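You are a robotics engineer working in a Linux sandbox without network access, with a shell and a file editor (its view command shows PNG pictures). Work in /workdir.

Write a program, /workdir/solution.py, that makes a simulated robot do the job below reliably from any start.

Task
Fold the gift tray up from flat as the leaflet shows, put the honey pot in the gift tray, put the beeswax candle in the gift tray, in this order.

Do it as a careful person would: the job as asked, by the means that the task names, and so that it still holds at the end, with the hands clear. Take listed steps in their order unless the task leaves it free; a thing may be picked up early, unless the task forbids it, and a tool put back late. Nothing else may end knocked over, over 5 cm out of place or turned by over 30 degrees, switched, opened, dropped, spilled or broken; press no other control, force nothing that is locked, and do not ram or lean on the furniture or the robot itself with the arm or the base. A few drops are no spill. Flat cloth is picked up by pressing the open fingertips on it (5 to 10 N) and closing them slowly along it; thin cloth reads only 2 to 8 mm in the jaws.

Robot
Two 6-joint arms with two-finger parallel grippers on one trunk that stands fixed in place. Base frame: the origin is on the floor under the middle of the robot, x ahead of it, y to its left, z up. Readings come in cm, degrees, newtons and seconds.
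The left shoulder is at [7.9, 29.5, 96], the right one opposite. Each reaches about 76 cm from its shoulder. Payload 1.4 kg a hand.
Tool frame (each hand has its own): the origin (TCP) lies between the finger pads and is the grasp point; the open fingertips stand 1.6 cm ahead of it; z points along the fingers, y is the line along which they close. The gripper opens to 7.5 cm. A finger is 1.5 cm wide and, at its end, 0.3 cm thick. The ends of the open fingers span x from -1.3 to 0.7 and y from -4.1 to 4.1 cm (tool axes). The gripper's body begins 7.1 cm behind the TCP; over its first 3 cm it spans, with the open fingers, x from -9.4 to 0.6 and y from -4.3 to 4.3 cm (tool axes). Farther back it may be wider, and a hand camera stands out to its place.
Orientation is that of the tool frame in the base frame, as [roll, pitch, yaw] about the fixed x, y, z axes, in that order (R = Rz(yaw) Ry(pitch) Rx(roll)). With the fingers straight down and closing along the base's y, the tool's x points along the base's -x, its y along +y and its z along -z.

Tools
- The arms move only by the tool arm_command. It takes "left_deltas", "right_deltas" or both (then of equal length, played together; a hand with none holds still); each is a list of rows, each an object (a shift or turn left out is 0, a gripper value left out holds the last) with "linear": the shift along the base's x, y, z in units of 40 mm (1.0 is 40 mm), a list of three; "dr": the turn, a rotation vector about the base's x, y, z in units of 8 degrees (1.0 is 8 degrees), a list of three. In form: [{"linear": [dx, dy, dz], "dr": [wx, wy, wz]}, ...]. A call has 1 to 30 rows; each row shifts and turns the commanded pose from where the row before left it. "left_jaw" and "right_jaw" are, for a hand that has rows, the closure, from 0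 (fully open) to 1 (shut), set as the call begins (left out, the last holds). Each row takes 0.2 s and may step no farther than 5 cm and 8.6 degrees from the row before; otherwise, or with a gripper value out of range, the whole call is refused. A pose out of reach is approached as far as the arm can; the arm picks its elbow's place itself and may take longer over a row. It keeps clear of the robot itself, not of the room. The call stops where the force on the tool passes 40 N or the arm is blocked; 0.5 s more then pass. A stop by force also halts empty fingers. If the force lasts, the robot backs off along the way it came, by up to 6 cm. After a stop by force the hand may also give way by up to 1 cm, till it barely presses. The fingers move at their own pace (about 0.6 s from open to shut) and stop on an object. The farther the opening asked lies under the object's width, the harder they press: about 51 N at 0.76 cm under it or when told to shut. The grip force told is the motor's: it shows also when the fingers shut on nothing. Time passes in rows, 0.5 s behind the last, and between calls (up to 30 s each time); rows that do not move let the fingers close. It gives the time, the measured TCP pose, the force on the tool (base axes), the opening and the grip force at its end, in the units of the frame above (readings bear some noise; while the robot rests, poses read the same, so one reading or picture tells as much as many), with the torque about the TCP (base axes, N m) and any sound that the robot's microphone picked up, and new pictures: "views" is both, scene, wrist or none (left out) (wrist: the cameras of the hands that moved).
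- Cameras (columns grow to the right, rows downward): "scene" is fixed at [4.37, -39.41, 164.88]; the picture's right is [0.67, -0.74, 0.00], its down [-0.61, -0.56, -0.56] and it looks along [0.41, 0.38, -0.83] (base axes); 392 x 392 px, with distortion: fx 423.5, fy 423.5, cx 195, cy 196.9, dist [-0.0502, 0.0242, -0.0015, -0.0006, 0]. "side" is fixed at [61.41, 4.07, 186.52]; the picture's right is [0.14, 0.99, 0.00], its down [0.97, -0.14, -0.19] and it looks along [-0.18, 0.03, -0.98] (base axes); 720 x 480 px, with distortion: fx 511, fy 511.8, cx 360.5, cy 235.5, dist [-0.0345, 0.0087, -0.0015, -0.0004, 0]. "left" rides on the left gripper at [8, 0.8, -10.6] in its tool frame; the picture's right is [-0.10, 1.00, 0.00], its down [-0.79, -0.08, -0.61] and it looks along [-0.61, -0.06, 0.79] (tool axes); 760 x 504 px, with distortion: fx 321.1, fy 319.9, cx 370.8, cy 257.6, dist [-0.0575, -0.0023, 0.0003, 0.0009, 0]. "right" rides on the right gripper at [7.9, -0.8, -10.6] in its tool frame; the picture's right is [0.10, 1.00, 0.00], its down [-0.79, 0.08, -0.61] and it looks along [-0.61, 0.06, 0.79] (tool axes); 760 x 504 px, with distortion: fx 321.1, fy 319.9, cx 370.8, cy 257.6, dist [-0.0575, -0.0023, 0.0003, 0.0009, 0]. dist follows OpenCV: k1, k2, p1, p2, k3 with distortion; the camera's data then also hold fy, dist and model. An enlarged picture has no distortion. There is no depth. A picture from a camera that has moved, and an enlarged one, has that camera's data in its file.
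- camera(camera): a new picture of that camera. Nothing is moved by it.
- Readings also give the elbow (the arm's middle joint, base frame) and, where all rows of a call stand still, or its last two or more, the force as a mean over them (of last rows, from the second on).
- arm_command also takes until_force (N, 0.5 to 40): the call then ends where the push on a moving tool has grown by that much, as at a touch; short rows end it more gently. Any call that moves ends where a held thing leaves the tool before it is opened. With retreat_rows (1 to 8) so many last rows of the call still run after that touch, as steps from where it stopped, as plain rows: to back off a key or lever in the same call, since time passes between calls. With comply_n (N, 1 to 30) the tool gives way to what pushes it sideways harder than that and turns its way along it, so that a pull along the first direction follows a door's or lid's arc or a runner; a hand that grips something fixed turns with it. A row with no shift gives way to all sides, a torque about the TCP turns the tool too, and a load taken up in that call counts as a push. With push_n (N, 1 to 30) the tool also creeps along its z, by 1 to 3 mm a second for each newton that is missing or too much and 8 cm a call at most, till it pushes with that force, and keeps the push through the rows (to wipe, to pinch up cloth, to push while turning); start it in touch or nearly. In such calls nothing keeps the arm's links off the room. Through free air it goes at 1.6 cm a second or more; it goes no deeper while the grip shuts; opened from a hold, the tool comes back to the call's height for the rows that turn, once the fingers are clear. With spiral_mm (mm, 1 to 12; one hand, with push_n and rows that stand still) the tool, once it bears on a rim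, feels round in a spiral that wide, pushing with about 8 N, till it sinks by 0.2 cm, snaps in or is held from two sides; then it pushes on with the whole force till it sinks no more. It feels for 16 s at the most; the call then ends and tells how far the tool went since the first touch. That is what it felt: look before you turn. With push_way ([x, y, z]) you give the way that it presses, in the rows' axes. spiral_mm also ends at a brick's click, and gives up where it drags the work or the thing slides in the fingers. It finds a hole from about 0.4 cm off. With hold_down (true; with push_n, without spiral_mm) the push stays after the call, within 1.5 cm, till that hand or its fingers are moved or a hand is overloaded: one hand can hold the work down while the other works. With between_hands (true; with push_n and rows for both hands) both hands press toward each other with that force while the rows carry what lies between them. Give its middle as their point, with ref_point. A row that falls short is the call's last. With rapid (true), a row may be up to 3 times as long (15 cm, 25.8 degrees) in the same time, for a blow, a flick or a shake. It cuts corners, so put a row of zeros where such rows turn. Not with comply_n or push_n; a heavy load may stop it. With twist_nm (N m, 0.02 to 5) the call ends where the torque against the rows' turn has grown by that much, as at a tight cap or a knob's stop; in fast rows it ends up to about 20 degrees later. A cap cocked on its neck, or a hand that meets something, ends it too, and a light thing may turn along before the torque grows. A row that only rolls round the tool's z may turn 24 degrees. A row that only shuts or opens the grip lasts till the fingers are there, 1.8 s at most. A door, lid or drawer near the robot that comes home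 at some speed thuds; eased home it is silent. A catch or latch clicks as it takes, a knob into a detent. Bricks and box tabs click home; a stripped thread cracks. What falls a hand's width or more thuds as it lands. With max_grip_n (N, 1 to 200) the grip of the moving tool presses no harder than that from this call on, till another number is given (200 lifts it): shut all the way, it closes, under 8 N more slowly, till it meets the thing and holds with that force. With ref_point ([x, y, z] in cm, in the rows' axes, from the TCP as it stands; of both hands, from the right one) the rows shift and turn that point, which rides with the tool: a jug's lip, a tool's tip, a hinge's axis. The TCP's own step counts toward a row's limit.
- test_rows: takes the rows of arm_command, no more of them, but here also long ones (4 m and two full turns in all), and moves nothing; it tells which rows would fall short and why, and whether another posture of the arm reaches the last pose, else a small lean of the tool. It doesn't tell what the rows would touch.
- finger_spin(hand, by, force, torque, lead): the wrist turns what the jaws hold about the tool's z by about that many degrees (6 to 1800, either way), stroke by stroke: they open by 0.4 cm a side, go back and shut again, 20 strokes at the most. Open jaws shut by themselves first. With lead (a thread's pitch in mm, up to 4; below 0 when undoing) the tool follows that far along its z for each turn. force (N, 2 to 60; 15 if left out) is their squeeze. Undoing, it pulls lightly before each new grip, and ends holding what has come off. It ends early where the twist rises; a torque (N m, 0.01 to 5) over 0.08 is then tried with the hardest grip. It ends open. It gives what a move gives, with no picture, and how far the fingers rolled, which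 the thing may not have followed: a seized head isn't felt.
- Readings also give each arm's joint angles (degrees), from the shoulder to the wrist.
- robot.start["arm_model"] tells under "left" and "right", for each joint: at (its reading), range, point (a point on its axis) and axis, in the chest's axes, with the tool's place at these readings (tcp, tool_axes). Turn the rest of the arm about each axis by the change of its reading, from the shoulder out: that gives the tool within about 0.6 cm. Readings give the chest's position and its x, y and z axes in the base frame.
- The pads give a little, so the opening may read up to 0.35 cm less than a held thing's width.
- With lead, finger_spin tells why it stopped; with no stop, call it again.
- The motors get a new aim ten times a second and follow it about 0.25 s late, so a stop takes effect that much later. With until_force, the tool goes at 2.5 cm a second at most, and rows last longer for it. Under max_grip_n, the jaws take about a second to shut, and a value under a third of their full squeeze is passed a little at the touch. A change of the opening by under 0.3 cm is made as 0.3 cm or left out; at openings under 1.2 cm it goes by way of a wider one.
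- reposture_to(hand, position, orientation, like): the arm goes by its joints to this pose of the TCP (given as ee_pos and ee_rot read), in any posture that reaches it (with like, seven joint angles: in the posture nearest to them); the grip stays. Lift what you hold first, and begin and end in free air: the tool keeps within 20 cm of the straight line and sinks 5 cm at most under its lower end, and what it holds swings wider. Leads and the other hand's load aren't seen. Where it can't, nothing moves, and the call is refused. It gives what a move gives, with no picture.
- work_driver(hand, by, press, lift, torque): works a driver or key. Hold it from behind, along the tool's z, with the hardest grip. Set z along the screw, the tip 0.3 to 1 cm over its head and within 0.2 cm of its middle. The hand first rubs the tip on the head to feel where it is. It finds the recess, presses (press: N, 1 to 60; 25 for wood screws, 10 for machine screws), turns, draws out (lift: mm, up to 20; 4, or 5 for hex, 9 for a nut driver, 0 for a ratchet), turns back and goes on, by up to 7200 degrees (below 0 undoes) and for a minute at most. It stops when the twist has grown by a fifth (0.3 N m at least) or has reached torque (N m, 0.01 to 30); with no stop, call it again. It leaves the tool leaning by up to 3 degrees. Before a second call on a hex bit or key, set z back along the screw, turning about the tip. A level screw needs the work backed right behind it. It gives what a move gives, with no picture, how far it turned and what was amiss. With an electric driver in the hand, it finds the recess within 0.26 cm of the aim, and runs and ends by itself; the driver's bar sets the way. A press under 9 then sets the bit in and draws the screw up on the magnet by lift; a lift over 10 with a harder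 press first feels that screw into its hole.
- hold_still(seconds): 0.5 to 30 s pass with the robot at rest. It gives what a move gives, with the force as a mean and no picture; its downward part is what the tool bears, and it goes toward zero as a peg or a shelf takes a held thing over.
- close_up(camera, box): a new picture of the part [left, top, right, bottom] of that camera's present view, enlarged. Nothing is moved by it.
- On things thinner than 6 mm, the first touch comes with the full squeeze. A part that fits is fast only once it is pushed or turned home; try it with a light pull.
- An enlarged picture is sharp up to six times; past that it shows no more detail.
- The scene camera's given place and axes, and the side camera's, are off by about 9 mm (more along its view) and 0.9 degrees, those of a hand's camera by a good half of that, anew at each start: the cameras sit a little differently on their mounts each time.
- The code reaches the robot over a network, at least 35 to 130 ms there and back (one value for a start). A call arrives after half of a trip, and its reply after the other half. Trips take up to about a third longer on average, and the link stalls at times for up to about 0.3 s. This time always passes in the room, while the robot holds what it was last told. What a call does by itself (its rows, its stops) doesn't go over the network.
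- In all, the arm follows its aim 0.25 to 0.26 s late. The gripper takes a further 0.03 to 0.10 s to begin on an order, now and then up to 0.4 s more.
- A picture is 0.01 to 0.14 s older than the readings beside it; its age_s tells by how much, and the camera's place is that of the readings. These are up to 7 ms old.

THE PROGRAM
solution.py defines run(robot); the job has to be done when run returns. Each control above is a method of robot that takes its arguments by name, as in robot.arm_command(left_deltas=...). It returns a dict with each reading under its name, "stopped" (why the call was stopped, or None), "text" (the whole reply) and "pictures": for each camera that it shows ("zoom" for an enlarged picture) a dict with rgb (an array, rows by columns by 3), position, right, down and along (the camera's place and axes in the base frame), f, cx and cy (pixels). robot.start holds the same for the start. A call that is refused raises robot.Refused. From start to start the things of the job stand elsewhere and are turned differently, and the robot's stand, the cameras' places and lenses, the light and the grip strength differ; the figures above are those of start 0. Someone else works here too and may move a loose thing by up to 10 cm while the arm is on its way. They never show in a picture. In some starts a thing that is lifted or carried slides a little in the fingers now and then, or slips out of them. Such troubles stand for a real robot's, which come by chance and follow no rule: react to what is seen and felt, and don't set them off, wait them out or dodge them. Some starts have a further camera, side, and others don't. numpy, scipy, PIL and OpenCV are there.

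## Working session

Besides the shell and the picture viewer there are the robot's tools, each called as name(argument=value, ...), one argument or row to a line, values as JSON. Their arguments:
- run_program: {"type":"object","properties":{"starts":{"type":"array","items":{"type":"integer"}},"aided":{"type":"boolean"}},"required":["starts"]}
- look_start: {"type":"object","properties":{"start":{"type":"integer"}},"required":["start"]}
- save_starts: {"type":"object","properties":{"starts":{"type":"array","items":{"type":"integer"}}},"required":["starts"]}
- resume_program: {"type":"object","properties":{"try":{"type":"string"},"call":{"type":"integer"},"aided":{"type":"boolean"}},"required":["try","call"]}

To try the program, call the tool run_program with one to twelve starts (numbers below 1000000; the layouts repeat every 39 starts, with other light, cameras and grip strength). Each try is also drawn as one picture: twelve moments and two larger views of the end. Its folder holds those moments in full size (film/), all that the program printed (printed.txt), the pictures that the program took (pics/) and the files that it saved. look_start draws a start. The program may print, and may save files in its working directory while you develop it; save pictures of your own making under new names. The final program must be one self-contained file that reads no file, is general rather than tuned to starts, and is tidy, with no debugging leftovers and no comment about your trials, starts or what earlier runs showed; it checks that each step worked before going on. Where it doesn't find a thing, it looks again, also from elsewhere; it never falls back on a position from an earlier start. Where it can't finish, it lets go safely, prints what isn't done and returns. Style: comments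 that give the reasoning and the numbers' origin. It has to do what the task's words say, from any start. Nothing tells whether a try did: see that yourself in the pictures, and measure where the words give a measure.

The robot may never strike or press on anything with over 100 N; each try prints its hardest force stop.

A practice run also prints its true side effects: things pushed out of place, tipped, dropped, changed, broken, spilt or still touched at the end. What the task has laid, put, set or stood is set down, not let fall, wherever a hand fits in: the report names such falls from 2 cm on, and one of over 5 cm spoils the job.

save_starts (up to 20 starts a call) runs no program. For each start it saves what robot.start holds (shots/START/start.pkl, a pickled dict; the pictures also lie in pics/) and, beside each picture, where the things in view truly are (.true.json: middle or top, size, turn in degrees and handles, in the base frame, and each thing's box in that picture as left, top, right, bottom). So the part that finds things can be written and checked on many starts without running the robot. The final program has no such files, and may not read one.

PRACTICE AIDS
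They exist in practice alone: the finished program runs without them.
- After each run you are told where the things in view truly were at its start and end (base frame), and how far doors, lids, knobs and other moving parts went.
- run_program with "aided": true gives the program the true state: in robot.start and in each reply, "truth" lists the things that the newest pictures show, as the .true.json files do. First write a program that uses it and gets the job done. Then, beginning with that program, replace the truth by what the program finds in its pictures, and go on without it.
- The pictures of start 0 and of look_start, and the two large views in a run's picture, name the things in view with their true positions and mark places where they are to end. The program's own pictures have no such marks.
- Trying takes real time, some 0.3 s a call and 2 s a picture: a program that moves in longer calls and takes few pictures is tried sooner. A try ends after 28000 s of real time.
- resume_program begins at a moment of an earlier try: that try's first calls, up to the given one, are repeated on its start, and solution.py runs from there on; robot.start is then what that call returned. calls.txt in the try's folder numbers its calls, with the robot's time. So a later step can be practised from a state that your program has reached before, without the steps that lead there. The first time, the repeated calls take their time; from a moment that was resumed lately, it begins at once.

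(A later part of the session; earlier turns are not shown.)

```bash
cd /workdir && cat src/d_see.py
```

```text
# ---------------------------------------------------------------- seeing

class View:
    """One picture with its camera; the camera's pose may be corrected by a fit."""

    def __init__(self, picture):
        self.rgb = np.asarray(picture["rgb"])
        self.position = np.array(picture["position"], float)
        self.axes = np.array([picture["right"], picture["down"], picture["along"]], float)
        self.focal = np.array([picture["f"], picture.get("fy", picture["f"])], float)
        self.centre = np.array([picture["cx"], picture["cy"]], float)
        self.dist = picture.get("dist", [0.0] * 5)
        red, green, blue = cv2.split(cv2.GaussianBlur(self.rgb.astype(np.float32), (0, 0), 0.7))
        # Green against blue is 0.6 to 0.9 on the yellow card, lit or shaded, and under 0.35 on wood.
        self.yellow = (green - blue) / (green + blue + 16)
        dark = (np.maximum(red, green) < 62) & (self.yellow < 0.42)
        # Broad dark areas are the robot's hands; the card's dark cut edges are too thin to count.
        self.hidden = cv2.dilate(cv2.morphologyEx(dark.astype(np.uint8), cv2.MORPH_OPEN, np.ones((9, 9))),
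                                 np.ones((7, 7))).astype(np.float32)
        # +1 where the picture is yellow, -1 where it is not, 0 where a hand is in the way.
        self.vote = np.clip((self.yellow - 0.4) / 0.1, -1, 1) * (1 - self.hidden)

    def project(self, points):
        local = (np.asarray(points, float) - self.position) @ self.axes.T
        depth = np.maximum(local[..., 2], 1e-3)
        x, y = local[..., 0] / depth, local[..., 1] / depth
        k1, k2, p1, p2, k3 = self.dist
        r = np.minimum(x * x + y * y, 3.0)
        gain = 1 + k1 * r + k2 * r * r + k3 * r ** 3
        bent = np.stack([x * gain + 2 * p1 * x * y + p2 * (r + 2 * x * x),
                         y * gain + p1 * (r + 2 * y * y) + 2 * p2 * x * y], -1)
        return np.clip(bent * self.focal + self.centre, -1e4, 1e4)

    def ground(self, pixel, height):
        """Where the ray through a pixel meets a level plane."""
        lens = np.array([[self.focal[0], 0, self.centre[0]], [0, self.focal[1], self.centre[1]], [0, 0, 1]])
        ray = np.r_[cv2.undistortPoints(np.array([[pixel]], float), lens, np.array(self.dist))[0, 0], 1] @ self.axes
        return self.position + ray * (height - self.position[2]) / min(ray[2], -1e-3)

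    def sample(self, image, pixels, outside=0.0):
        pixels = pixels.astype(np.float32)
        return cv2.remap(image, pixels[..., 0], pixels[..., 1], cv2.INTER_LINEAR,
                         borderMode=cv2.BORDER_CONSTANT, borderValue=outside)


def edge_points(tray, sides=0):
    """Points along the cut edges (sides of 1 or -1 put them on a face), their way out of the card, its normal."""
    rotations, shifts = (part[EDGE_PANEL] for part in tray.frames())
    points = np.einsum("nij,nj->ni", rotations, EDGE_PLACE + np.multiply.outer(sides, UP) * CARD / 2) + shifts
    return points, np.einsum("nij,nj->ni", rotations, EDGE_OUT), rotations[:, :, 2]


def covered(tray, eye, points, own=None):
    """Whether a panel (other than each point's own) lies between the eye and the points."""
    hit = np.zeros(len(points), bool)
    for k, (rotation, shift, panel) in enumerate(zip(*tray.frames(), PANELS.values())):
        a, b = (eye - shift) @ rotation, (points - shift) @ rotation
        t = a[2] / np.where(abs(a[2] - b[:, 2]) < 1e-9, 1e-9, a[2] - b[:, 2])
        cross = a[:2] + t[:, None] * (b[:, :2] - a[:2])
        outline = np.array(panel[3])
        edge = np.roll(outline, -1, 0) - outline
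        offset = cross[:, None] - outline
        area = edge[:, 0] * offset[..., 1] - edge[:, 1] * offset[..., 0]
        inside = (area >= 0).all(1) | (area <= 0).all(1)
        hit |= inside & (t > 0) & (t < 1) & (True if own is None else own != k)
    return hit


def backed(tray, eye, points, own=None):
    """Whether the eye sees card in the direction of the points, however far behind them."""
    return covered(tray, eye, eye + 3 * (points - eye), own)


def match_edges(view, tray, reach):
    """Looks across each visible model edge, up to reach pixels, for where the yellow ends.

    Returns which points were looked at, which were found, where, the direction looked along, and on which face.
    """
    eye = view.position
    middles, outward, facing = edge_points(tray)
    to_eye = (eye - middles) / length(eye - middles)[:, None]
    cut_shows = (outward * to_eye).sum(1) > 0.3
    sides = np.sign((facing * to_eye).sum(1))
    pixels = view.project(middles)
    along = view.project(middles + 0.05 * np.cross(facing, outward)) - pixels
    normal = along[:, ::-1] * [1, -1] / (length(along)[:, None] + 1e-9)
    wide, thick = ((normal * (view.project(middles + 0.05 * way) - pixels)).sum(1) / 0.05 for way in (outward, facing))
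    # A face seen nearly edge-on (under 2.5 px per cm) shows too little yellow, but its brown cut
    # face ends the yellow of the card behind it. So does that of any edge with card behind.
    thin = abs(wide) < 2.5
    near, far = (backed(tray, eye, middles + 0.6 * way * sides[:, None] * facing, EDGE_PANEL) for way in SIGNS)
    sides = np.where(thin & ~near, -sides, sides)
    normal *= np.where(thin, -sides * np.sign(thick), np.sign(wide))[:, None]
    points = edge_points(tray, sides)[0]
    pixels = view.project(points)
    usable = np.where(thin, cut_shows & (near | far) & (abs(thick) > 5),
                      cut_shows | (EDGE_PANEL == 0) | ~backed(tray, eye, points + 0.3 * outward, EDGE_PANEL))
    usable &= ~covered(tray, eye, points - 0.15 * outward, EDGE_PANEL)
    usable &= view.sample(view.hidden, pixels[None], 1.0)[0] < 0.5
    steps = np.arange(-reach - 3, reach + 4)
    line = pixels[:, None] + steps[None, :, None] * normal[:, None]
    profile = view.sample(view.yellow, line)
    inner = (profile[:, :-6] + profile[:, 1:-5] + profile[:, 2:-4]) / 3
    drop = inner - (profile[:, 4:-2] + profile[:, 5:-1]) / 2
    drop[(inner < 0.45) | (view.sample(view.hidden, line, 1.0)[:, 3:-3] > 0.5)] = 0
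    weight = np.minimum(drop, 0.35) * np.exp(-0.5 * (steps[3:-3] / reach) ** 2) + 0.1 * drop
    peak = (drop >= np.roll(drop, 1, 1)) & (drop >= np.roll(drop, -1, 1))
    peak[:, [0, -1]] = False
    best = np.argmax(weight * peak, 1)
    rows = np.arange(len(best))
    found = usable & peak[rows, best] & (drop[rows, best] > 0.17)
    before, here, after = (drop[rows, np.clip(best + k, 0, 2 * reach)] for k in (-1, 0, 1))
    fine = np.clip(0.5 * (before - after) / np.minimum(before - 2 * here + after, -1e-6), -0.5, 0.5)
    return usable, found, pixels + (best - reach + fine)[:, None] * normal, normal, sides


def search(views, tray, span, step, yaw_span, yaw_step):
    """The tray shifted and turned on a grid to where its outline best parts yellow from the rest."""
    probes = []
    for view in views:
        points, outward, _ = (part[EDGE_PANEL > 0][::3] for part in edge_points(tray))
        outside = points + max(0.6, step / 2) * outward
        outside = outside[~backed(tray, view.position, outside)]
        inside = points - max(0.6, step / 2) * outward
        probes.append((np.r_[inside, outside] - tray.middle, np.r_[np.ones(len(inside)), -np.ones(len(outside))]))
    steps = step * np.arange(-round(span / step), round(span / step) + 1)
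    shifts = np.array([[x, y, 0] for x in steps for y in steps])
    yaws = yaw_step * np.arange(-round(yaw_span / yaw_step), round(yaw_span / yaw_step) + 1)
    score = np.array([sum(view.sample(view.vote, view.project((tray.middle + shifts)[:, None]
                                                               + points @ turn(yaw * UP).T)) @ signs
                          for view, (points, signs) in zip(views, probes)) for yaw in yaws])
    # Among equal scores the nearest place wins.
    score = score - 0.3 * length(shifts) / step - 0.3 * abs(yaws)[:, None] / yaw_step
    yaw, shift = np.unravel_index(score.argmax(), score.shape)
    return tray.copy().move(yaws[yaw] * UP, tray.middle, shifts[shift])


def edge_contrast(view, tray, wall, u, v):
    """By what part the yellow fades across 10 cm of a lying wall's edge, for a camera just above it."""
    edge = np.array([tray.face(wall, np.clip(u, -5, 5) + d, v)[0] + CARD * UP for d in np.arange(-5, 5.1, 0.5)])
    offsets = np.multiply.outer([0.1, 0.2, 0.3], UP)[:, None]
    # The shadow under the edge has the card's hue, but not its strength.
    strength = view.rgb[..., 1].astype(np.float32) - view.rgb[..., 2]
    over, under = (view.sample(strength, view.project(edge + way * offsets)).mean() for way in SIGNS)
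    return (over - under) / (over + 30)


def find_fingertips(views, guesses):
    """The two open fingertips: the top of what stays dark in all of one hand's pictures, near each guess."""
    bright = cv2.GaussianBlur(np.max([view.rgb.max(2) for view in views], 0).astype(np.float32), (0, 0), 0.6)
    tips = []
    for left, top in guesses.astype(int) - 45:
        patch = cv2.resize(bright[top:top + 130, left:left + 90], None, fx=3, fy=3)
        dark = cv2.morphologyEx((patch < np.percentile(patch, [8, 70]).mean()).astype(np.uint8),
                                cv2.MORPH_OPEN, np.ones((7, 7)))
        labels = ndimage.label(dark)[0]
        rows, columns = np.nonzero(labels == np.bincount(labels[-1], minlength=2)[1:].argmax() + 1)
        if len(rows) == 0 or rows.min() == 0:
            return None
        tips.append([left + (columns[rows < rows.min() + 6].mean() - 1) / 3, top + (rows.min() - 1) / 3])
    return np.array(tips)


def find_table_edge(views, tray):
    """x of the table's front edge: the longest straight step from dark to pale wood on this side of the tray."""
    xs, ys = np.arange(5, tray.middle[0] - 2, 0.1), np.arange(-30, 30, 0.5)
    best = (0.0, None)
    for slope in np.arange(-0.06, 0.061, 0.01):
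        grid = np.stack(np.broadcast_arrays(xs[:, None] + slope * ys, ys, TABLE), -1)
        support = np.zeros(len(xs) - 6)
        for view in views:
            pixels = view.project(grid)
            blue = view.sample(view.rgb[..., 2].astype(np.float32), pixels, np.nan)
            yellow = view.sample(view.yellow, pixels) > 0.55
            wood = np.percentile(view.rgb[..., 2], 80)
            step = np.clip((blue[6:] - blue[:-6]) / wood, 0, 0.6) * (blue[6:] > 0.5 * wood)
            support += np.nansum(step * ~yellow[:-6], 1)
        support = ndimage.gaussian_filter1d(support, 2.0)
        best = max(best, (support.max(), xs[3 + support.argmax()]), key=lambda pair: pair[0])
    # A full step of 0.6 along 12 cm is the least that counts.
    return best[1] if best[0] > 0.6 * 24 else None


# Radius against height of the two things, as measured in pictures. Where the pot turns its pale
# label to the camera, only the part above the label is coloured, so that is a second outline.
SHAPES = {"honey pot": np.array([[[2.55, 0.1], [2.6, 4.9], [2.55, 6.5]], [[2.6, 4.0], [2.6, 4.9], [2.55, 6.5]]]),
          "beeswax candle": np.array([[[2.2, 0.1], [2.3, 1.0], [2.15, 2.0], [1.8, 3.0], [1.25, 4.0], [0.5, 4.7]]])}


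def against_table(view, tray):
    """What sets a thing off from the table, namely its deep colour, and where the tray does not spoil that."""
    red, _, blue = cv2.split(view.rgb.astype(np.float32))
    usable = 1 - view.hidden
    for corners in tray.outlines():
        if ((corners - view.position) @ view.axes[2]).min() > 1:
            hull = cv2.convexHull(view.project(corners).astype(np.int32))
            cv2.polylines(cv2.fillConvexPoly(usable, hull, 0), [hull], True, 0, 9)
    return np.clip(((red - blue) / (red + blue + 16) - 0.3) / 0.3, 0, 1), usable


def against_tray(view, tray):
    """In the tray a thing stands out only by being lighter than the shaded card, as seen through the opening."""
    opening = view.project([tray.at(7.5 * e, 5 * s, END_HEIGHT) for e, s in ((1, 1), (1, -1), (-1, -1), (-1, 1))])
    usable = cv2.fillConvexPoly(np.zeros_like(view.hidden), opening.astype(np.int32), 1) * (1 - view.hidden)
    return np.log(cv2.GaussianBlur(view.rgb[..., 0].astype(np.float32), (0, 0), 0.7) + 16), usable


def outline_score(view, shapes, feet, offset, image, usable):
    """For each foot point, how much higher an image is just inside the thing's outline than outside."""
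    ray = feet + 3 * UP - view.position
    level = np.cross(ray, UP)
    rising = np.cross(level, ray)
    around = np.arange(0, 360, 12)[:, None, None]
    normal = cos(around) * level / length(level)[:, None] + sin(around) * rising / length(rising)[:, None]
    flat = length(normal[..., :2])[..., None] + 1e-6
    scores = []
    for shape in shapes:
        radius, height = shape[(flat * shape[:, 0] + normal[..., 2:] * shape[:, 1]).argmax(-1)].transpose(2, 0, 1)
        rim = feet + radius[..., None] * normal * [1, 1, 0] / flat + height[..., None] * UP
        inside, outside = view.project(rim - offset * normal), view.project(rim + offset * normal)
        seen = view.sample(usable, inside) * view.sample(usable, outside)
        scores.append((seen * (view.sample(image, inside) - view.sample(image, outside))).mean(0))
    return np.mean(scores, 0)


def orangeness(view, foot):
    """How far the reddest part of what stands there leans to red: honey is above 0.2, wax and card below."""
    points = foot + np.mgrid[-1.5:1.6:0.5, -1.5:1.6:0.5, 0.5:4.6:0.5].reshape(3, -1).T
    red, green, blue = view.sample(view.rgb.astype(np.float32), view.project(points)[None])[0].T
    deep = (red - blue) / (red + blue + 16) > 0.5
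    return np.percentile(((red - green) / (red + green + 1))[deep], 85) if deep.sum() > 60 else np.nan


def find_thing(name, views, tray, low, high, alone=False):
    """The foot of a thing that stands between two corners on the table, or None.

    Unless it is known to be alone there, its colour has to tell it from the other thing.
    """
    shape = SHAPES[name]
    feet = np.mgrid[low[0]:high[0], low[1]:high[1], TABLE:TABLE + 1].reshape(3, -1).T
    images = {view: against_table(view, tray) for view in views}
    scores = np.array([outline_score(view, shape, feet, 0.8, *images[view]) for view in views])
    # The leaflet's yellow drawings stand off the table, so no two views agree on a place for them.
    total = scores.sum(0)
    for _ in range(6):
        best = total.argmax()
        if scores[:, best].max() > 0.35:
            clear = [view for view, score in zip(views, scores[:, best]) if score > 0.6 * scores[:, best].max()]
            # From straight above the pot shows only its lid, so one picture of the honey is enough.
            hues = [hue for hue in (orangeness(view, feet[best]) for view in clear) if not np.isnan(hue)]
            if alone or hues and (max(hues) > 0.2) == (name == "honey pot"):
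                near = feet[best] + np.mgrid[-1.5:1.55:0.1, -1.5:1.55:0.1, 0:1].reshape(3, -1).T
                return near[sum(outline_score(view, shape, near, 0.25, *images[view]) for view in clear).argmax()]
        total[length(feet - feet[best]) < 6] = -1
    return None


def find_in_tray(name, views, tray, near):
    """The foot of a thing that stands in the tray within 3 cm of a point, or None."""
    feet = np.array([tray.at(u, v, CARD) for u, v in np.mgrid[-5.5:5.6:0.3, -2.7:2.8:0.3].reshape(2, -1).T])
    scores = sum(outline_score(view, SHAPES[name], feet, 0.35, *against_tray(view, tray)) for view in views)
    scores = scores * (length((feet - near)[:, :2]) < 3) / len(views)
    # The empty tray's own shading scores up to 0.1, a thing 0.15 and more.
    return feet[scores.argmax()] if scores.max() > 0.125 else None


class Tracker:
    """A Kalman filter over both arms' calibration and the tray, fed with the card's edges in hand pictures.

    The hands truly lie some degrees and millimetres from their readings. Constant joint offsets,
    a shift of the arm and the camera's seat explain that to about 1 mm and 0.4 degrees.
    """

    ARM_SPREAD = np.r_[[0.5] * 3, [0.4] * 3, [1.0, 1.0, 1.0, 1.5, 1.5, 2.0], [0.7] * 3]
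    # The corner of each open finger that its camera sees as the tip, in tool axes from the TCP.
    FINGERTIPS = np.array([[0.72, -3.92, 1.55], [0.72, 3.92, 1.55]])

    def __init__(self, arms):
        self.arms = arms
        self.tray = Tray(np.r_[42.0, 0.0, TABLE, np.zeros(3 + len(HINGES))])
        self.spread = np.diag(np.r_[self.ARM_SPREAD, self.ARM_SPREAD, np.full(len(self.tray.state), 0.2)] ** 2)
        self.doubt(10, 30)

    def reset(self, index, spread):
        self.spread[index, :] = self.spread[:, index] = 0
        self.spread[index, index] = spread ** 2

    def doubt(self, shift, yaw, lean=0.0, folds=None):
        """Says how far off the tray's state may be now that it was handled; without lean it lies on the table."""
        for k, spread in enumerate([shift, shift, shift if lean else 0.03, lean + 0.15, lean + 0.15, yaw]):
            self.reset(30 + k, spread)
        for hinge, spread in (folds or {}).items():
            self.reset(36 + HINGES.index(hinge), spread)

    def part(self, arm):
        return slice(0, 15) if arm is self.arms[0] else slice(15, 30)

    @property
    def state(self):
        return np.r_[self.arms[0].error, self.arms[1].error, self.tray.state]

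    def store(self, state, spread):
        for arm in self.arms:
            arm.error = state[self.part(arm)].copy()
        self.tray.state[:] = state[30:48]
        self.spread = spread[:48, :48].copy()

    def seat_camera(self, arm, views):
        """Finds how the camera sits on its hand from where it sees the open fingertips."""
        view, state = views[0], self.state

        def tips(x):
            arm.place_camera(view, Pose(TIP, np.eye(3)), x[self.part(arm)])
            return view.project(self.FINGERTIPS).ravel()

        joints, guess = arm.joints_in(view), tips(state)
        slope = np.array([tips(state + step) - guess for step in 0.01 * np.eye(48)]).T / 0.01
        arm.place_camera(view, arm.true_pose(joints, np.zeros(15)), np.zeros(15))
        seen = find_fingertips(views, guess.reshape(2, 2))
        if seen is None:
            return False
        miss = seen.ravel() - guess
        weight = np.linalg.inv(slope @ self.spread @ slope.T + 1.5 ** 2 * np.eye(4))
        if miss @ weight @ miss > 25:
            return False
        gain = self.spread @ slope.T @ weight
        self.store(state + gain @ miss, self.spread - gain @ slope @ self.spread)
        return True

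    def fit(self, arm, view, joints, span=1.5, yaw_span=6.0, loaded=False):
        """Corrects the state from one picture and the camera's pose in it. Returns how well it fits; 0 if not."""
        # The last six numbers are this one picture's unexplained hand pose, which grows under load.
        wobble = np.repeat([0.4, 1.2] if loaded else [0.12, 0.4], 3)
        prior = np.r_[self.state, np.zeros(6)]
        spread = np.diag(np.r_[np.zeros(48), wobble ** 2])
        spread[:48, :48] = self.spread
        precision = np.linalg.inv(spread)

        def model(x):
            hand = arm.true_pose(joints, x[self.part(arm)])
            arm.place_camera(view, hand.turned(x[51:], hand.point).moved(x[48:51]), x[self.part(arm)])
            return Tray(x[30:48])

        def misses(x):
            points = edge_points(model(x), sides)[0][found]
            return np.einsum("ni,ni->n", view.project(points) - pixels[found], normals[found])

        state = prior.copy()
        tray = model(state)
        if span > 3:
            tray = search([view], tray, span, 1.5, yaw_span, 5.0)
        state[30:48] = search([view], tray, min(span, 2.0), 0.5, min(yaw_span, 6.0), 2.0).state
        free = np.r_[np.arange(48)[self.part(arm)], 30:54]
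        for reach in (16, 16, 10, 6, 4):
            usable, found, pixels, normals, sides = match_edges(view, model(state), reach)
            if found.sum() < 25:
                break
            miss, slope = misses(state), np.zeros((found.sum(), len(state)))
            slope[:, free] = np.array([misses(state + step) - miss for step in 0.01 * np.eye(54)[free]]).T / 0.01
            start, left = state, miss
            for _ in range(4):
                weighted = slope.T / (reach / 3) ** 2 / (1 + (4 * left / reach) ** 2)
                spread = np.linalg.inv(precision + weighted @ slope)
                state = prior + spread @ weighted @ (slope @ (start - prior) - miss)
                left = miss + slope @ (state - start)
        usable, found, *_ = match_edges(view, model(state), 3)
        self.quality = usable.sum(), found.sum(), (state - prior) @ precision @ (state - prior)
        if found.sum() < max(25, 0.55 * usable.sum()) or self.quality[2] > 70:
            model(prior)
            return 0
        self.store(state, spread)
        return found.sum() - usable.sum() / 2
```

```bash
cd /workdir && cat src/e_move.py
```

```text
# ---------------------------------------------------------------- moving

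OPEN = 7.5
# Balls round the hand (x, y, z from the TCP, radius): body, finger rail, wrist, camera and its stalk.
HAND = np.array([[-4.4, 0, -11.6, 4.8], [-4.4, 3.2, -9.2, 2.6], [-4.4, -3.2, -9.2, 2.6], [-4.4, 0, -17.5, 4.3],
                 [-7.6, 0, -8.9, 2.0], [8.4, 0, -11.8, 2.0], [3.5, 0, -13.0, 1.5]])
# Balls round one shut finger: its flared root, then down to its tip.
FINGER = np.array([[-8.7, 0.9, -6.6, 1.7], [-3.0, 0.7, -5.4, 2.3], [-1.5, 0.5, -2.4, 1.7], [-0.2, 0.3, 0.5, 1.0]])
# The robot's guard keeps the hand off its own beam, which acts like a box up to this x and z.
BEAM = np.array([16.0, 86.0])
# Hands pass over the table at this height, above the pot and the upright end flaps (11.5 cm).
CRUISE = TABLE + 14


def balls(poses, gap):
    """Centres (pose, ball, 3) and radii of the balls round the hand; the fingers' come last, in pairs."""
    local = np.r_[HAND, [ball * [1, s, 1, 1] for ball in FINGER + [0, gap / 2, 0, 0] for s in SIGNS]]
    points, axes = np.array([p.point for p in poses]), np.array([p.axes for p in poses])
    return points[:, None] + (local[:, :3] - TIP) @ axes.transpose(0, 2, 1), local[:, 3]


def finger_room(pose, gap, points):
    """The least distance of points from the fingers, whose outline is taken from the hands' pictures."""
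    x, y, z = ((points - pose.point) @ pose.axes).T
    out = abs(y) - gap / 2
    # Each is a wedge that widens by 13 degrees along y and 38 along -x, and flares to 10.4 cm at its root.
    back = np.minimum((-0.75 - x) * cos(38) + z * sin(38), (-5.6 - x) * cos(70) + (z + 5.1) * sin(70))
    return np.max([x - 0.7, back, -10.4 - x, out - 0.3 + z * sin(13), -out, z, -z - 9], 0).min()


def apart(poses, gap, others, other_gap):
    """The least distance between two hands that go through these poses together."""
    (a, radii), (b, other_radii) = balls(poses, gap), balls(others, other_gap)
    return (length(a[:, :, None] - b[:, None]) - radii[:, None] - other_radii).min()


class Mover:
    """The robot's calls, with the arms' friction, calibration and surroundings taken into account."""

    def __init__(self, robot):
        self.robot = robot
        self.arms = [Arm("left", 1, robot.start), Arm("right", -1, robot.start)]
        self.tracker = Tracker(self.arms)
        self.tray = self.tracker.tray
        self.edge = None
        # The things' feet in the base frame, and in the tray's axes for those that stand in it.
        self.things, self.placed = {}, {}
        self.heard = ""
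        # After a step has gone wrong, its postures' scores are shaken by up to this factor, so that another is tried.
        self.variety, self.dice = 1.0, np.random.default_rng(0)

    def arm(self, side):
        return self.arms[0 if side > 0 else 1]

    def other(self, arm):
        return self.arm(-arm.side)

    def call(self, control, **arguments):
        try:
            reply = getattr(self.robot, control)(**arguments)
        except self.robot.Refused as refusal:
            raise Failed(f"a move was refused ({refusal})")
        for arm in self.arms:
            if f"{arm.name}_ee_pos" in reply:
                arm.read(reply)
        self.heard += str(reply.get("heard", ""))
        return reply

    def wait(self, seconds):
        self.call("hold_still", seconds=seconds)

    def synchronise(self, arm):
        """Makes the robot's command for this hand a known one; the hand must be in free air."""
        tcp, axes = forward(arm.side, arm.measured)
        joints = arm.measured.copy()
        self.call("reposture_to", hand=arm.name, position=tcp.tolist(),
                  orientation=Rotation.from_matrix(axes).as_euler("xyz", degrees=True).tolist())
        arm.adopt(joints)

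    def move(self, paths, pace=1.0, gaps=None, rest=0, **options):
        """Takes hands through equally long lists of poses in step, at pace cm a row, and sets their openings."""
        gaps = gaps or {}
        starts = {arm: arm.aim for arm in paths}
        steps = []
        for ends in zip(*paths.values()):
            legs = list(zip(starts.values(), ends))
            count = int(np.ceil(max(max(length(b.point - a.point) / pace, (length(b.force) - length(a.force)) / 0.9,
                                        length(turn_vector(b.axes @ a.axes.T)) / min(7.5, 7 * pace), 0.1)
                                    for a, b in legs)))
            steps += [[a.towards(b, (k + 1) / count) for a, b in legs] for k in range(count)]
            starts = dict(zip(paths, ends))
        for k, arm in enumerate(paths):
            if steps and self.spare(arm, [step[k] for step in steps]) < 0:
                raise Failed(f"the {arm.name} hand cannot reach")
        rows = {arm: [] for arm in [*paths, *gaps]}
        for step in steps:
            commands = {arm: arm.command(pose) for arm, pose in zip(paths, step)}
            # A row may be 5 cm and 8.6 degrees long at most.
            count = int(max(max(length(end[0] - arm.sent[0]) / 4.8, length(turn_vector(end[1] @ arm.sent[1].T)) / 8.4)
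                            for arm, end in commands.items())) + 1
            for arm in rows:
                rows[arm] += [row(arm.sent, commands[arm], 1 / count) if arm in paths else {}] * count
                arm.sent = commands.get(arm, arm.sent)
        total = max(len(next(iter(rows.values()))) + rest, 1)
        size = int(np.ceil(total / np.ceil(total / 30)))
        for first in range(0, total, size):
            arguments = {f"{arm.name}_deltas": (rows[arm] + [{}] * total)[first:min(first + size, total)] for arm in rows}
            arguments.update({f"{arm.name}_jaw": 1 - gap / OPEN for arm, gap in gaps.items()})
            reply = self.call("arm_command", **arguments, **options)
            # Fingers that only open are sometimes told as out of reach, when the hand merely sags by 3 degrees.
            trouble = reply["stopped"] or next((key for key in reply if "out of reach" in key and paths), None)
            if trouble:
                # A stop makes the measured poses the command, for both arms.
                for arm in self.arms if reply["stopped"] else paths:
                    arm.adopt(arm.measured)
                raise (Slipped if "left the tool" in trouble else Failed)(f"a move ended early ({trouble})")

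    def go(self, arm, *poses, gap=None, **options):
        self.move({arm: list(poses)}, gaps=None if gap is None else {arm: gap}, **options)

    def grip(self, arm, gap, force=200):
        """Opens or shuts the fingers, and gives them the time for it; a force of 200 means no limit."""
        self.move({}, gaps={arm: gap}, rest=4, max_grip_n=force)

    def press(self, touches, force):
        """Sets fingertips down and presses; at 11 cm/s the first touch alone would pass the 40 N stop."""
        self.move({arm: [touch.moved(0.8 * UP)] for arm, touch in touches.items()}, pace=1.5, rest=1)
        if any(length(arm.pose.point - arm.aim.point) > 1.5 for arm in touches):
            raise Failed("a finger came down on something")
        # What an arm has sagged aside is made up, and the force only grows once the finger is down.
        touches = {arm: touch.moved((arm.aim.point - arm.pose.point) * [1, 1, 0]) for arm, touch in touches.items()}
        self.move({arm: [touch, touch.pressing(-force * UP)] for arm, touch in touches.items()}, pace=0.2, rest=1)

    def nudge(self, arm, pose, **options):
        """A move with card loose between the fingers, which the robot may take for a held thing that gets lost."""
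        other, aim = self.other(arm), self.other(arm).aim
        try:
            self.go(arm, pose, **options)
        except Slipped:
            self.go(other, aim)
            self.go(arm, pose, **options)

    def insist(self, arm, poses, limit=7.0, **options):
        """Goes from pose to pose against the card, pressing with whatever it takes to keep up, up to a limit."""
        for pose in poses:
            # In its softest direction an arm gives 1 cm to 1.3 N.
            force = arm.force + 1.3 * (arm.aim.point - arm.pose.point)
            self.nudge(arm, pose.pressing(force * limit / max(length(force), limit)), rest=1, **options)

    def above(self, arm, pose, height):
        """The pose raised to a height, and eased toward a comfortable one as far as the joints need it."""
        raised = pose.moved(max(height - pose.point[2], 0) * UP)
        outward = (pose.point - SHOULDER * [1, arm.side, 1])[:2]
        away = angle_of(*outward)
        camera = away + 180 + np.clip(wrap(angle_of(*pose.axes[:2, 0]) - away - 180), -100, 100)
        easy = Pose(raised.point - max(length(outward) - 50, 0) * unit(away), pointing(camera, 20, away))
        eased = [raised.towards(easy, part) for part in np.linspace(0, 1, 9)]
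        return max(eased, key=lambda candidate: min(self.spare(arm, [candidate]), 4))

    def route(self, arm, goal, height=CRUISE):
        """Poses that lead up to a height, across by the joints, and down to a goal."""
        ends = [self.above(arm, pose, height) for pose in (arm.aim, goal)]
        first, last = (arm.solve(pose.point, pose.axes)[0] for pose in ends)
        across = []
        for part in np.linspace(0, 1, int(abs(last - first).max() / 20) + 2)[1:-1]:
            pose = arm.true_pose(first + part * (last - first))
            pose.point[2] = ends[0].point[2] * (1 - part) + ends[1].point[2] * part
            across.append(self.above(arm, pose, height))
        return [ends[0]] + across + [ends[1], goal]

    def routes(self, goals, height=CRUISE):
        routes = {arm: self.route(arm, goal, height) for arm, goal in goals.items()}
        count = max(map(len, routes.values()))
        return {arm: r[:-2] + r[-2:-1] * (count - len(r) + 1) + r[-1:] for arm, r in routes.items()}

    def travel(self, goals, height=CRUISE, gaps=None):
        """Brings free hands to their goals at the same time."""
        self.move(self.routes(goals, height), pace=3.5, gaps=gaps, rest=1)

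    def spare(self, arm, poses):
        return arm.solve(np.array([p.point for p in poses]), np.array([p.axes for p in poses]))[1].min()

    def room(self, arm, poses, gap=0.0, tray=None, ignore=None):
        """The least clearance (cm) of a hand in these poses; 4 degrees to a joint's limit count as 1 cm."""
        centres, radii = balls(poses, gap)
        body, body_radii = centres[:, :len(HAND)], radii[:len(HAND)]
        rooms = [self.spare(arm, poses) / 4, (centres[..., 2] - radii)[:, :len(HAND) + 2].min() - TABLE + 1,
                 (length(np.maximum(body[..., ::2] - BEAM, 0)) - body_radii).min() + 1]
        for name, foot in self.things.items():
            if name != ignore:
                beyond = np.stack([length((centres - foot)[..., :2]) - 2.6, (centres - foot)[..., 2] - 6.5], -1)
                rooms.append((length(np.maximum(beyond, 0)) - radii).min())
        if self.edge is not None:
            # The leaflet's stand is at the back of the table; the hands keep to the front 40 cm.
            rooms.append(self.edge + 42 - (centres[..., 0] + radii).max())
        if tray:
            rim = tray.rim(ignore)
            rooms.append((length(body[:, :, None] - rim[::3]) - body_radii[:, None]).min() + 1)
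            rooms.append(0.5 + 2 * min(finger_room(pose, gap, rim) for pose in poses))
        self.rooms = rooms
        return min(rooms)

    def berth(self, *trays):
        """How far the tray in these states stays from the pot and the candle."""
        rim = np.concatenate([tray.rim() for tray in trays])
        return min(length((rim - foot)[:, :2]).min() - 2.6 for foot in self.things.values())

    def ease(self, arm, poses, *arguments, **options):
        """A posture's score: its room, up to 3 cm, less a little for a twisted wrist."""
        twist = abs(arm.solve(poses[0].point, poses[0].axes)[0][5])
        return min(self.room(arm, poses, *arguments, **options), 3) * (1 - twist / 800)

    def objection(self, paths, margin=0.0):
        """What the robot's own guards have against taking hands through these poses in step, if anything.

        Over the table the poses are tried nearer to the robot by a margin, which leaves room to correct them.
        """
        rows = {}
        for arm, poses in paths.items():
            poses = [Pose(p.point - margin * FORWARD, p.axes, p.force) if margin and p.point[0] > self.edge else p
                     for p in poses]
            if self.spare(arm, poses) < 0.5:
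                return f"{arm.name} hand cannot reach"
            ends = [arm.sent, *map(copy.copy(arm).command, poses)]
            rows[f"{arm.name}_deltas"] = [row(a, b) for a, b in zip(ends, ends[1:])]
        text = self.call("test_rows", **rows)["text"]
        return text if "short" in text else ""

    def choose(self, options, what):
        """The best of (score, {arm: poses}, ...) that the robot allows, together with the way there."""
        # One that is allowed only without a margin counts for less than half.
        options = sorted(((worth * score * self.dice.uniform(1, self.variety), margin, *rest)
                          for score, *rest in options if score > 0 for worth, margin in ((1, 0.6), (0.4, 0))),
                         key=lambda option: -option[0])
        barred, asked = set(), 0
        for _, margin, paths, *more in options:
            marks = {arm: (margin, np.array([[p.point, *p.axes] for p in poses]).tobytes()) for arm, poses in paths.items()}
            if asked < 120 and barred.isdisjoint(marks.values()):
                asked += 1
                routes = self.routes({arm: poses[0] for arm, poses in paths.items()})
                objection = self.objection({arm: routes[arm][:-1] + poses for arm, poses in paths.items()}, margin)
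                if not objection:
                    return paths, *more
                # Unless the hands are in each other's way, a posture that fails will fail with any partner.
                barred.update(marks[arm] for arm in paths if f"{arm.name} hand" in objection and "other arm" not in objection)
        raise Failed(f"no posture was found to {what}")

    def picture(self, arm):
        view = View(self.robot.camera(camera=arm.name)["pictures"][arm.name])
        joints = arm.joints_in(view)
        arm.place_camera(view, arm.true_pose(joints), arm.error)
        return view, joints

    def notice(self, views, reach=13):
        """Looks for the things round where they last stood. Returns the names of those seen."""
        seen = []
        for name, foot in self.things.items():
            # From lower than 37 degrees a picture says little about the distance.
            steep = [view for view in views if (view.position - foot)[2] > 0.6 * length(view.position - foot)]
            if name in self.placed:
                self.things[name] = self.tray.at(*self.placed[name])
            elif steep:
                alone = sum(length(other - foot) < 2 * reach for other in self.things.values()) == 1
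                low, high = np.clip([foot[:2] - reach, foot[:2] + reach], [self.edge, -99], [self.edge + 42, 99])
                found = find_thing(name, steep, self.tray, low, high, alone)
                if found is None and (found := find_in_tray(name, steep, self.tray, foot)) is not None:
                    self.placed[name] = self.tray.local(found)
                if found is not None:
                    self.things[name] = found
                    seen.append(name)
        return seen

    def look(self, *arms, span=1.5, loaded=False, guesses=()):
        """Fits the tray in new pictures of these hands, searching wider if it is not where it was expected.

        Guesses are states that it may now be in; the first one is what was intended.
        """
        tracker, pictures = self.tracker, [(arm, *self.picture(arm)) for arm in arms]
        for reach, yaw_reach in (span, 4 * span), (12, 30):
            before, results = (tracker.state, tracker.spread), []
            for number, guess in enumerate(guesses or [self.tray]):
                tracker.store(*before)
                self.tray.state[:] = guess.state
                scores = [tracker.fit(*picture, reach, yaw_reach, loaded) for picture in pictures]
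                if any(scores):
                    scores = [score or tracker.fit(*picture, 0.5, 2, loaded) for score, picture in zip(scores, pictures)]
                    # Card in front of card shows few edges, so what was intended has a head start of 10 points.
                    results.append((sum(scores) + 10 * (number == 0), tracker.state, tracker.spread))
            if results:
                tracker.store(*max(results, key=lambda result: result[0])[1:])
                return [view for _, view, _ in pictures]
            tracker.store(*before)
            tracker.doubt(6, 20, 6.0 * (abs(self.tray.state[3:5]).max() > 2), {h: 8.0 for h in HINGES if self.tray[h] > 5})
        raise Failed("the tray was not seen")
```

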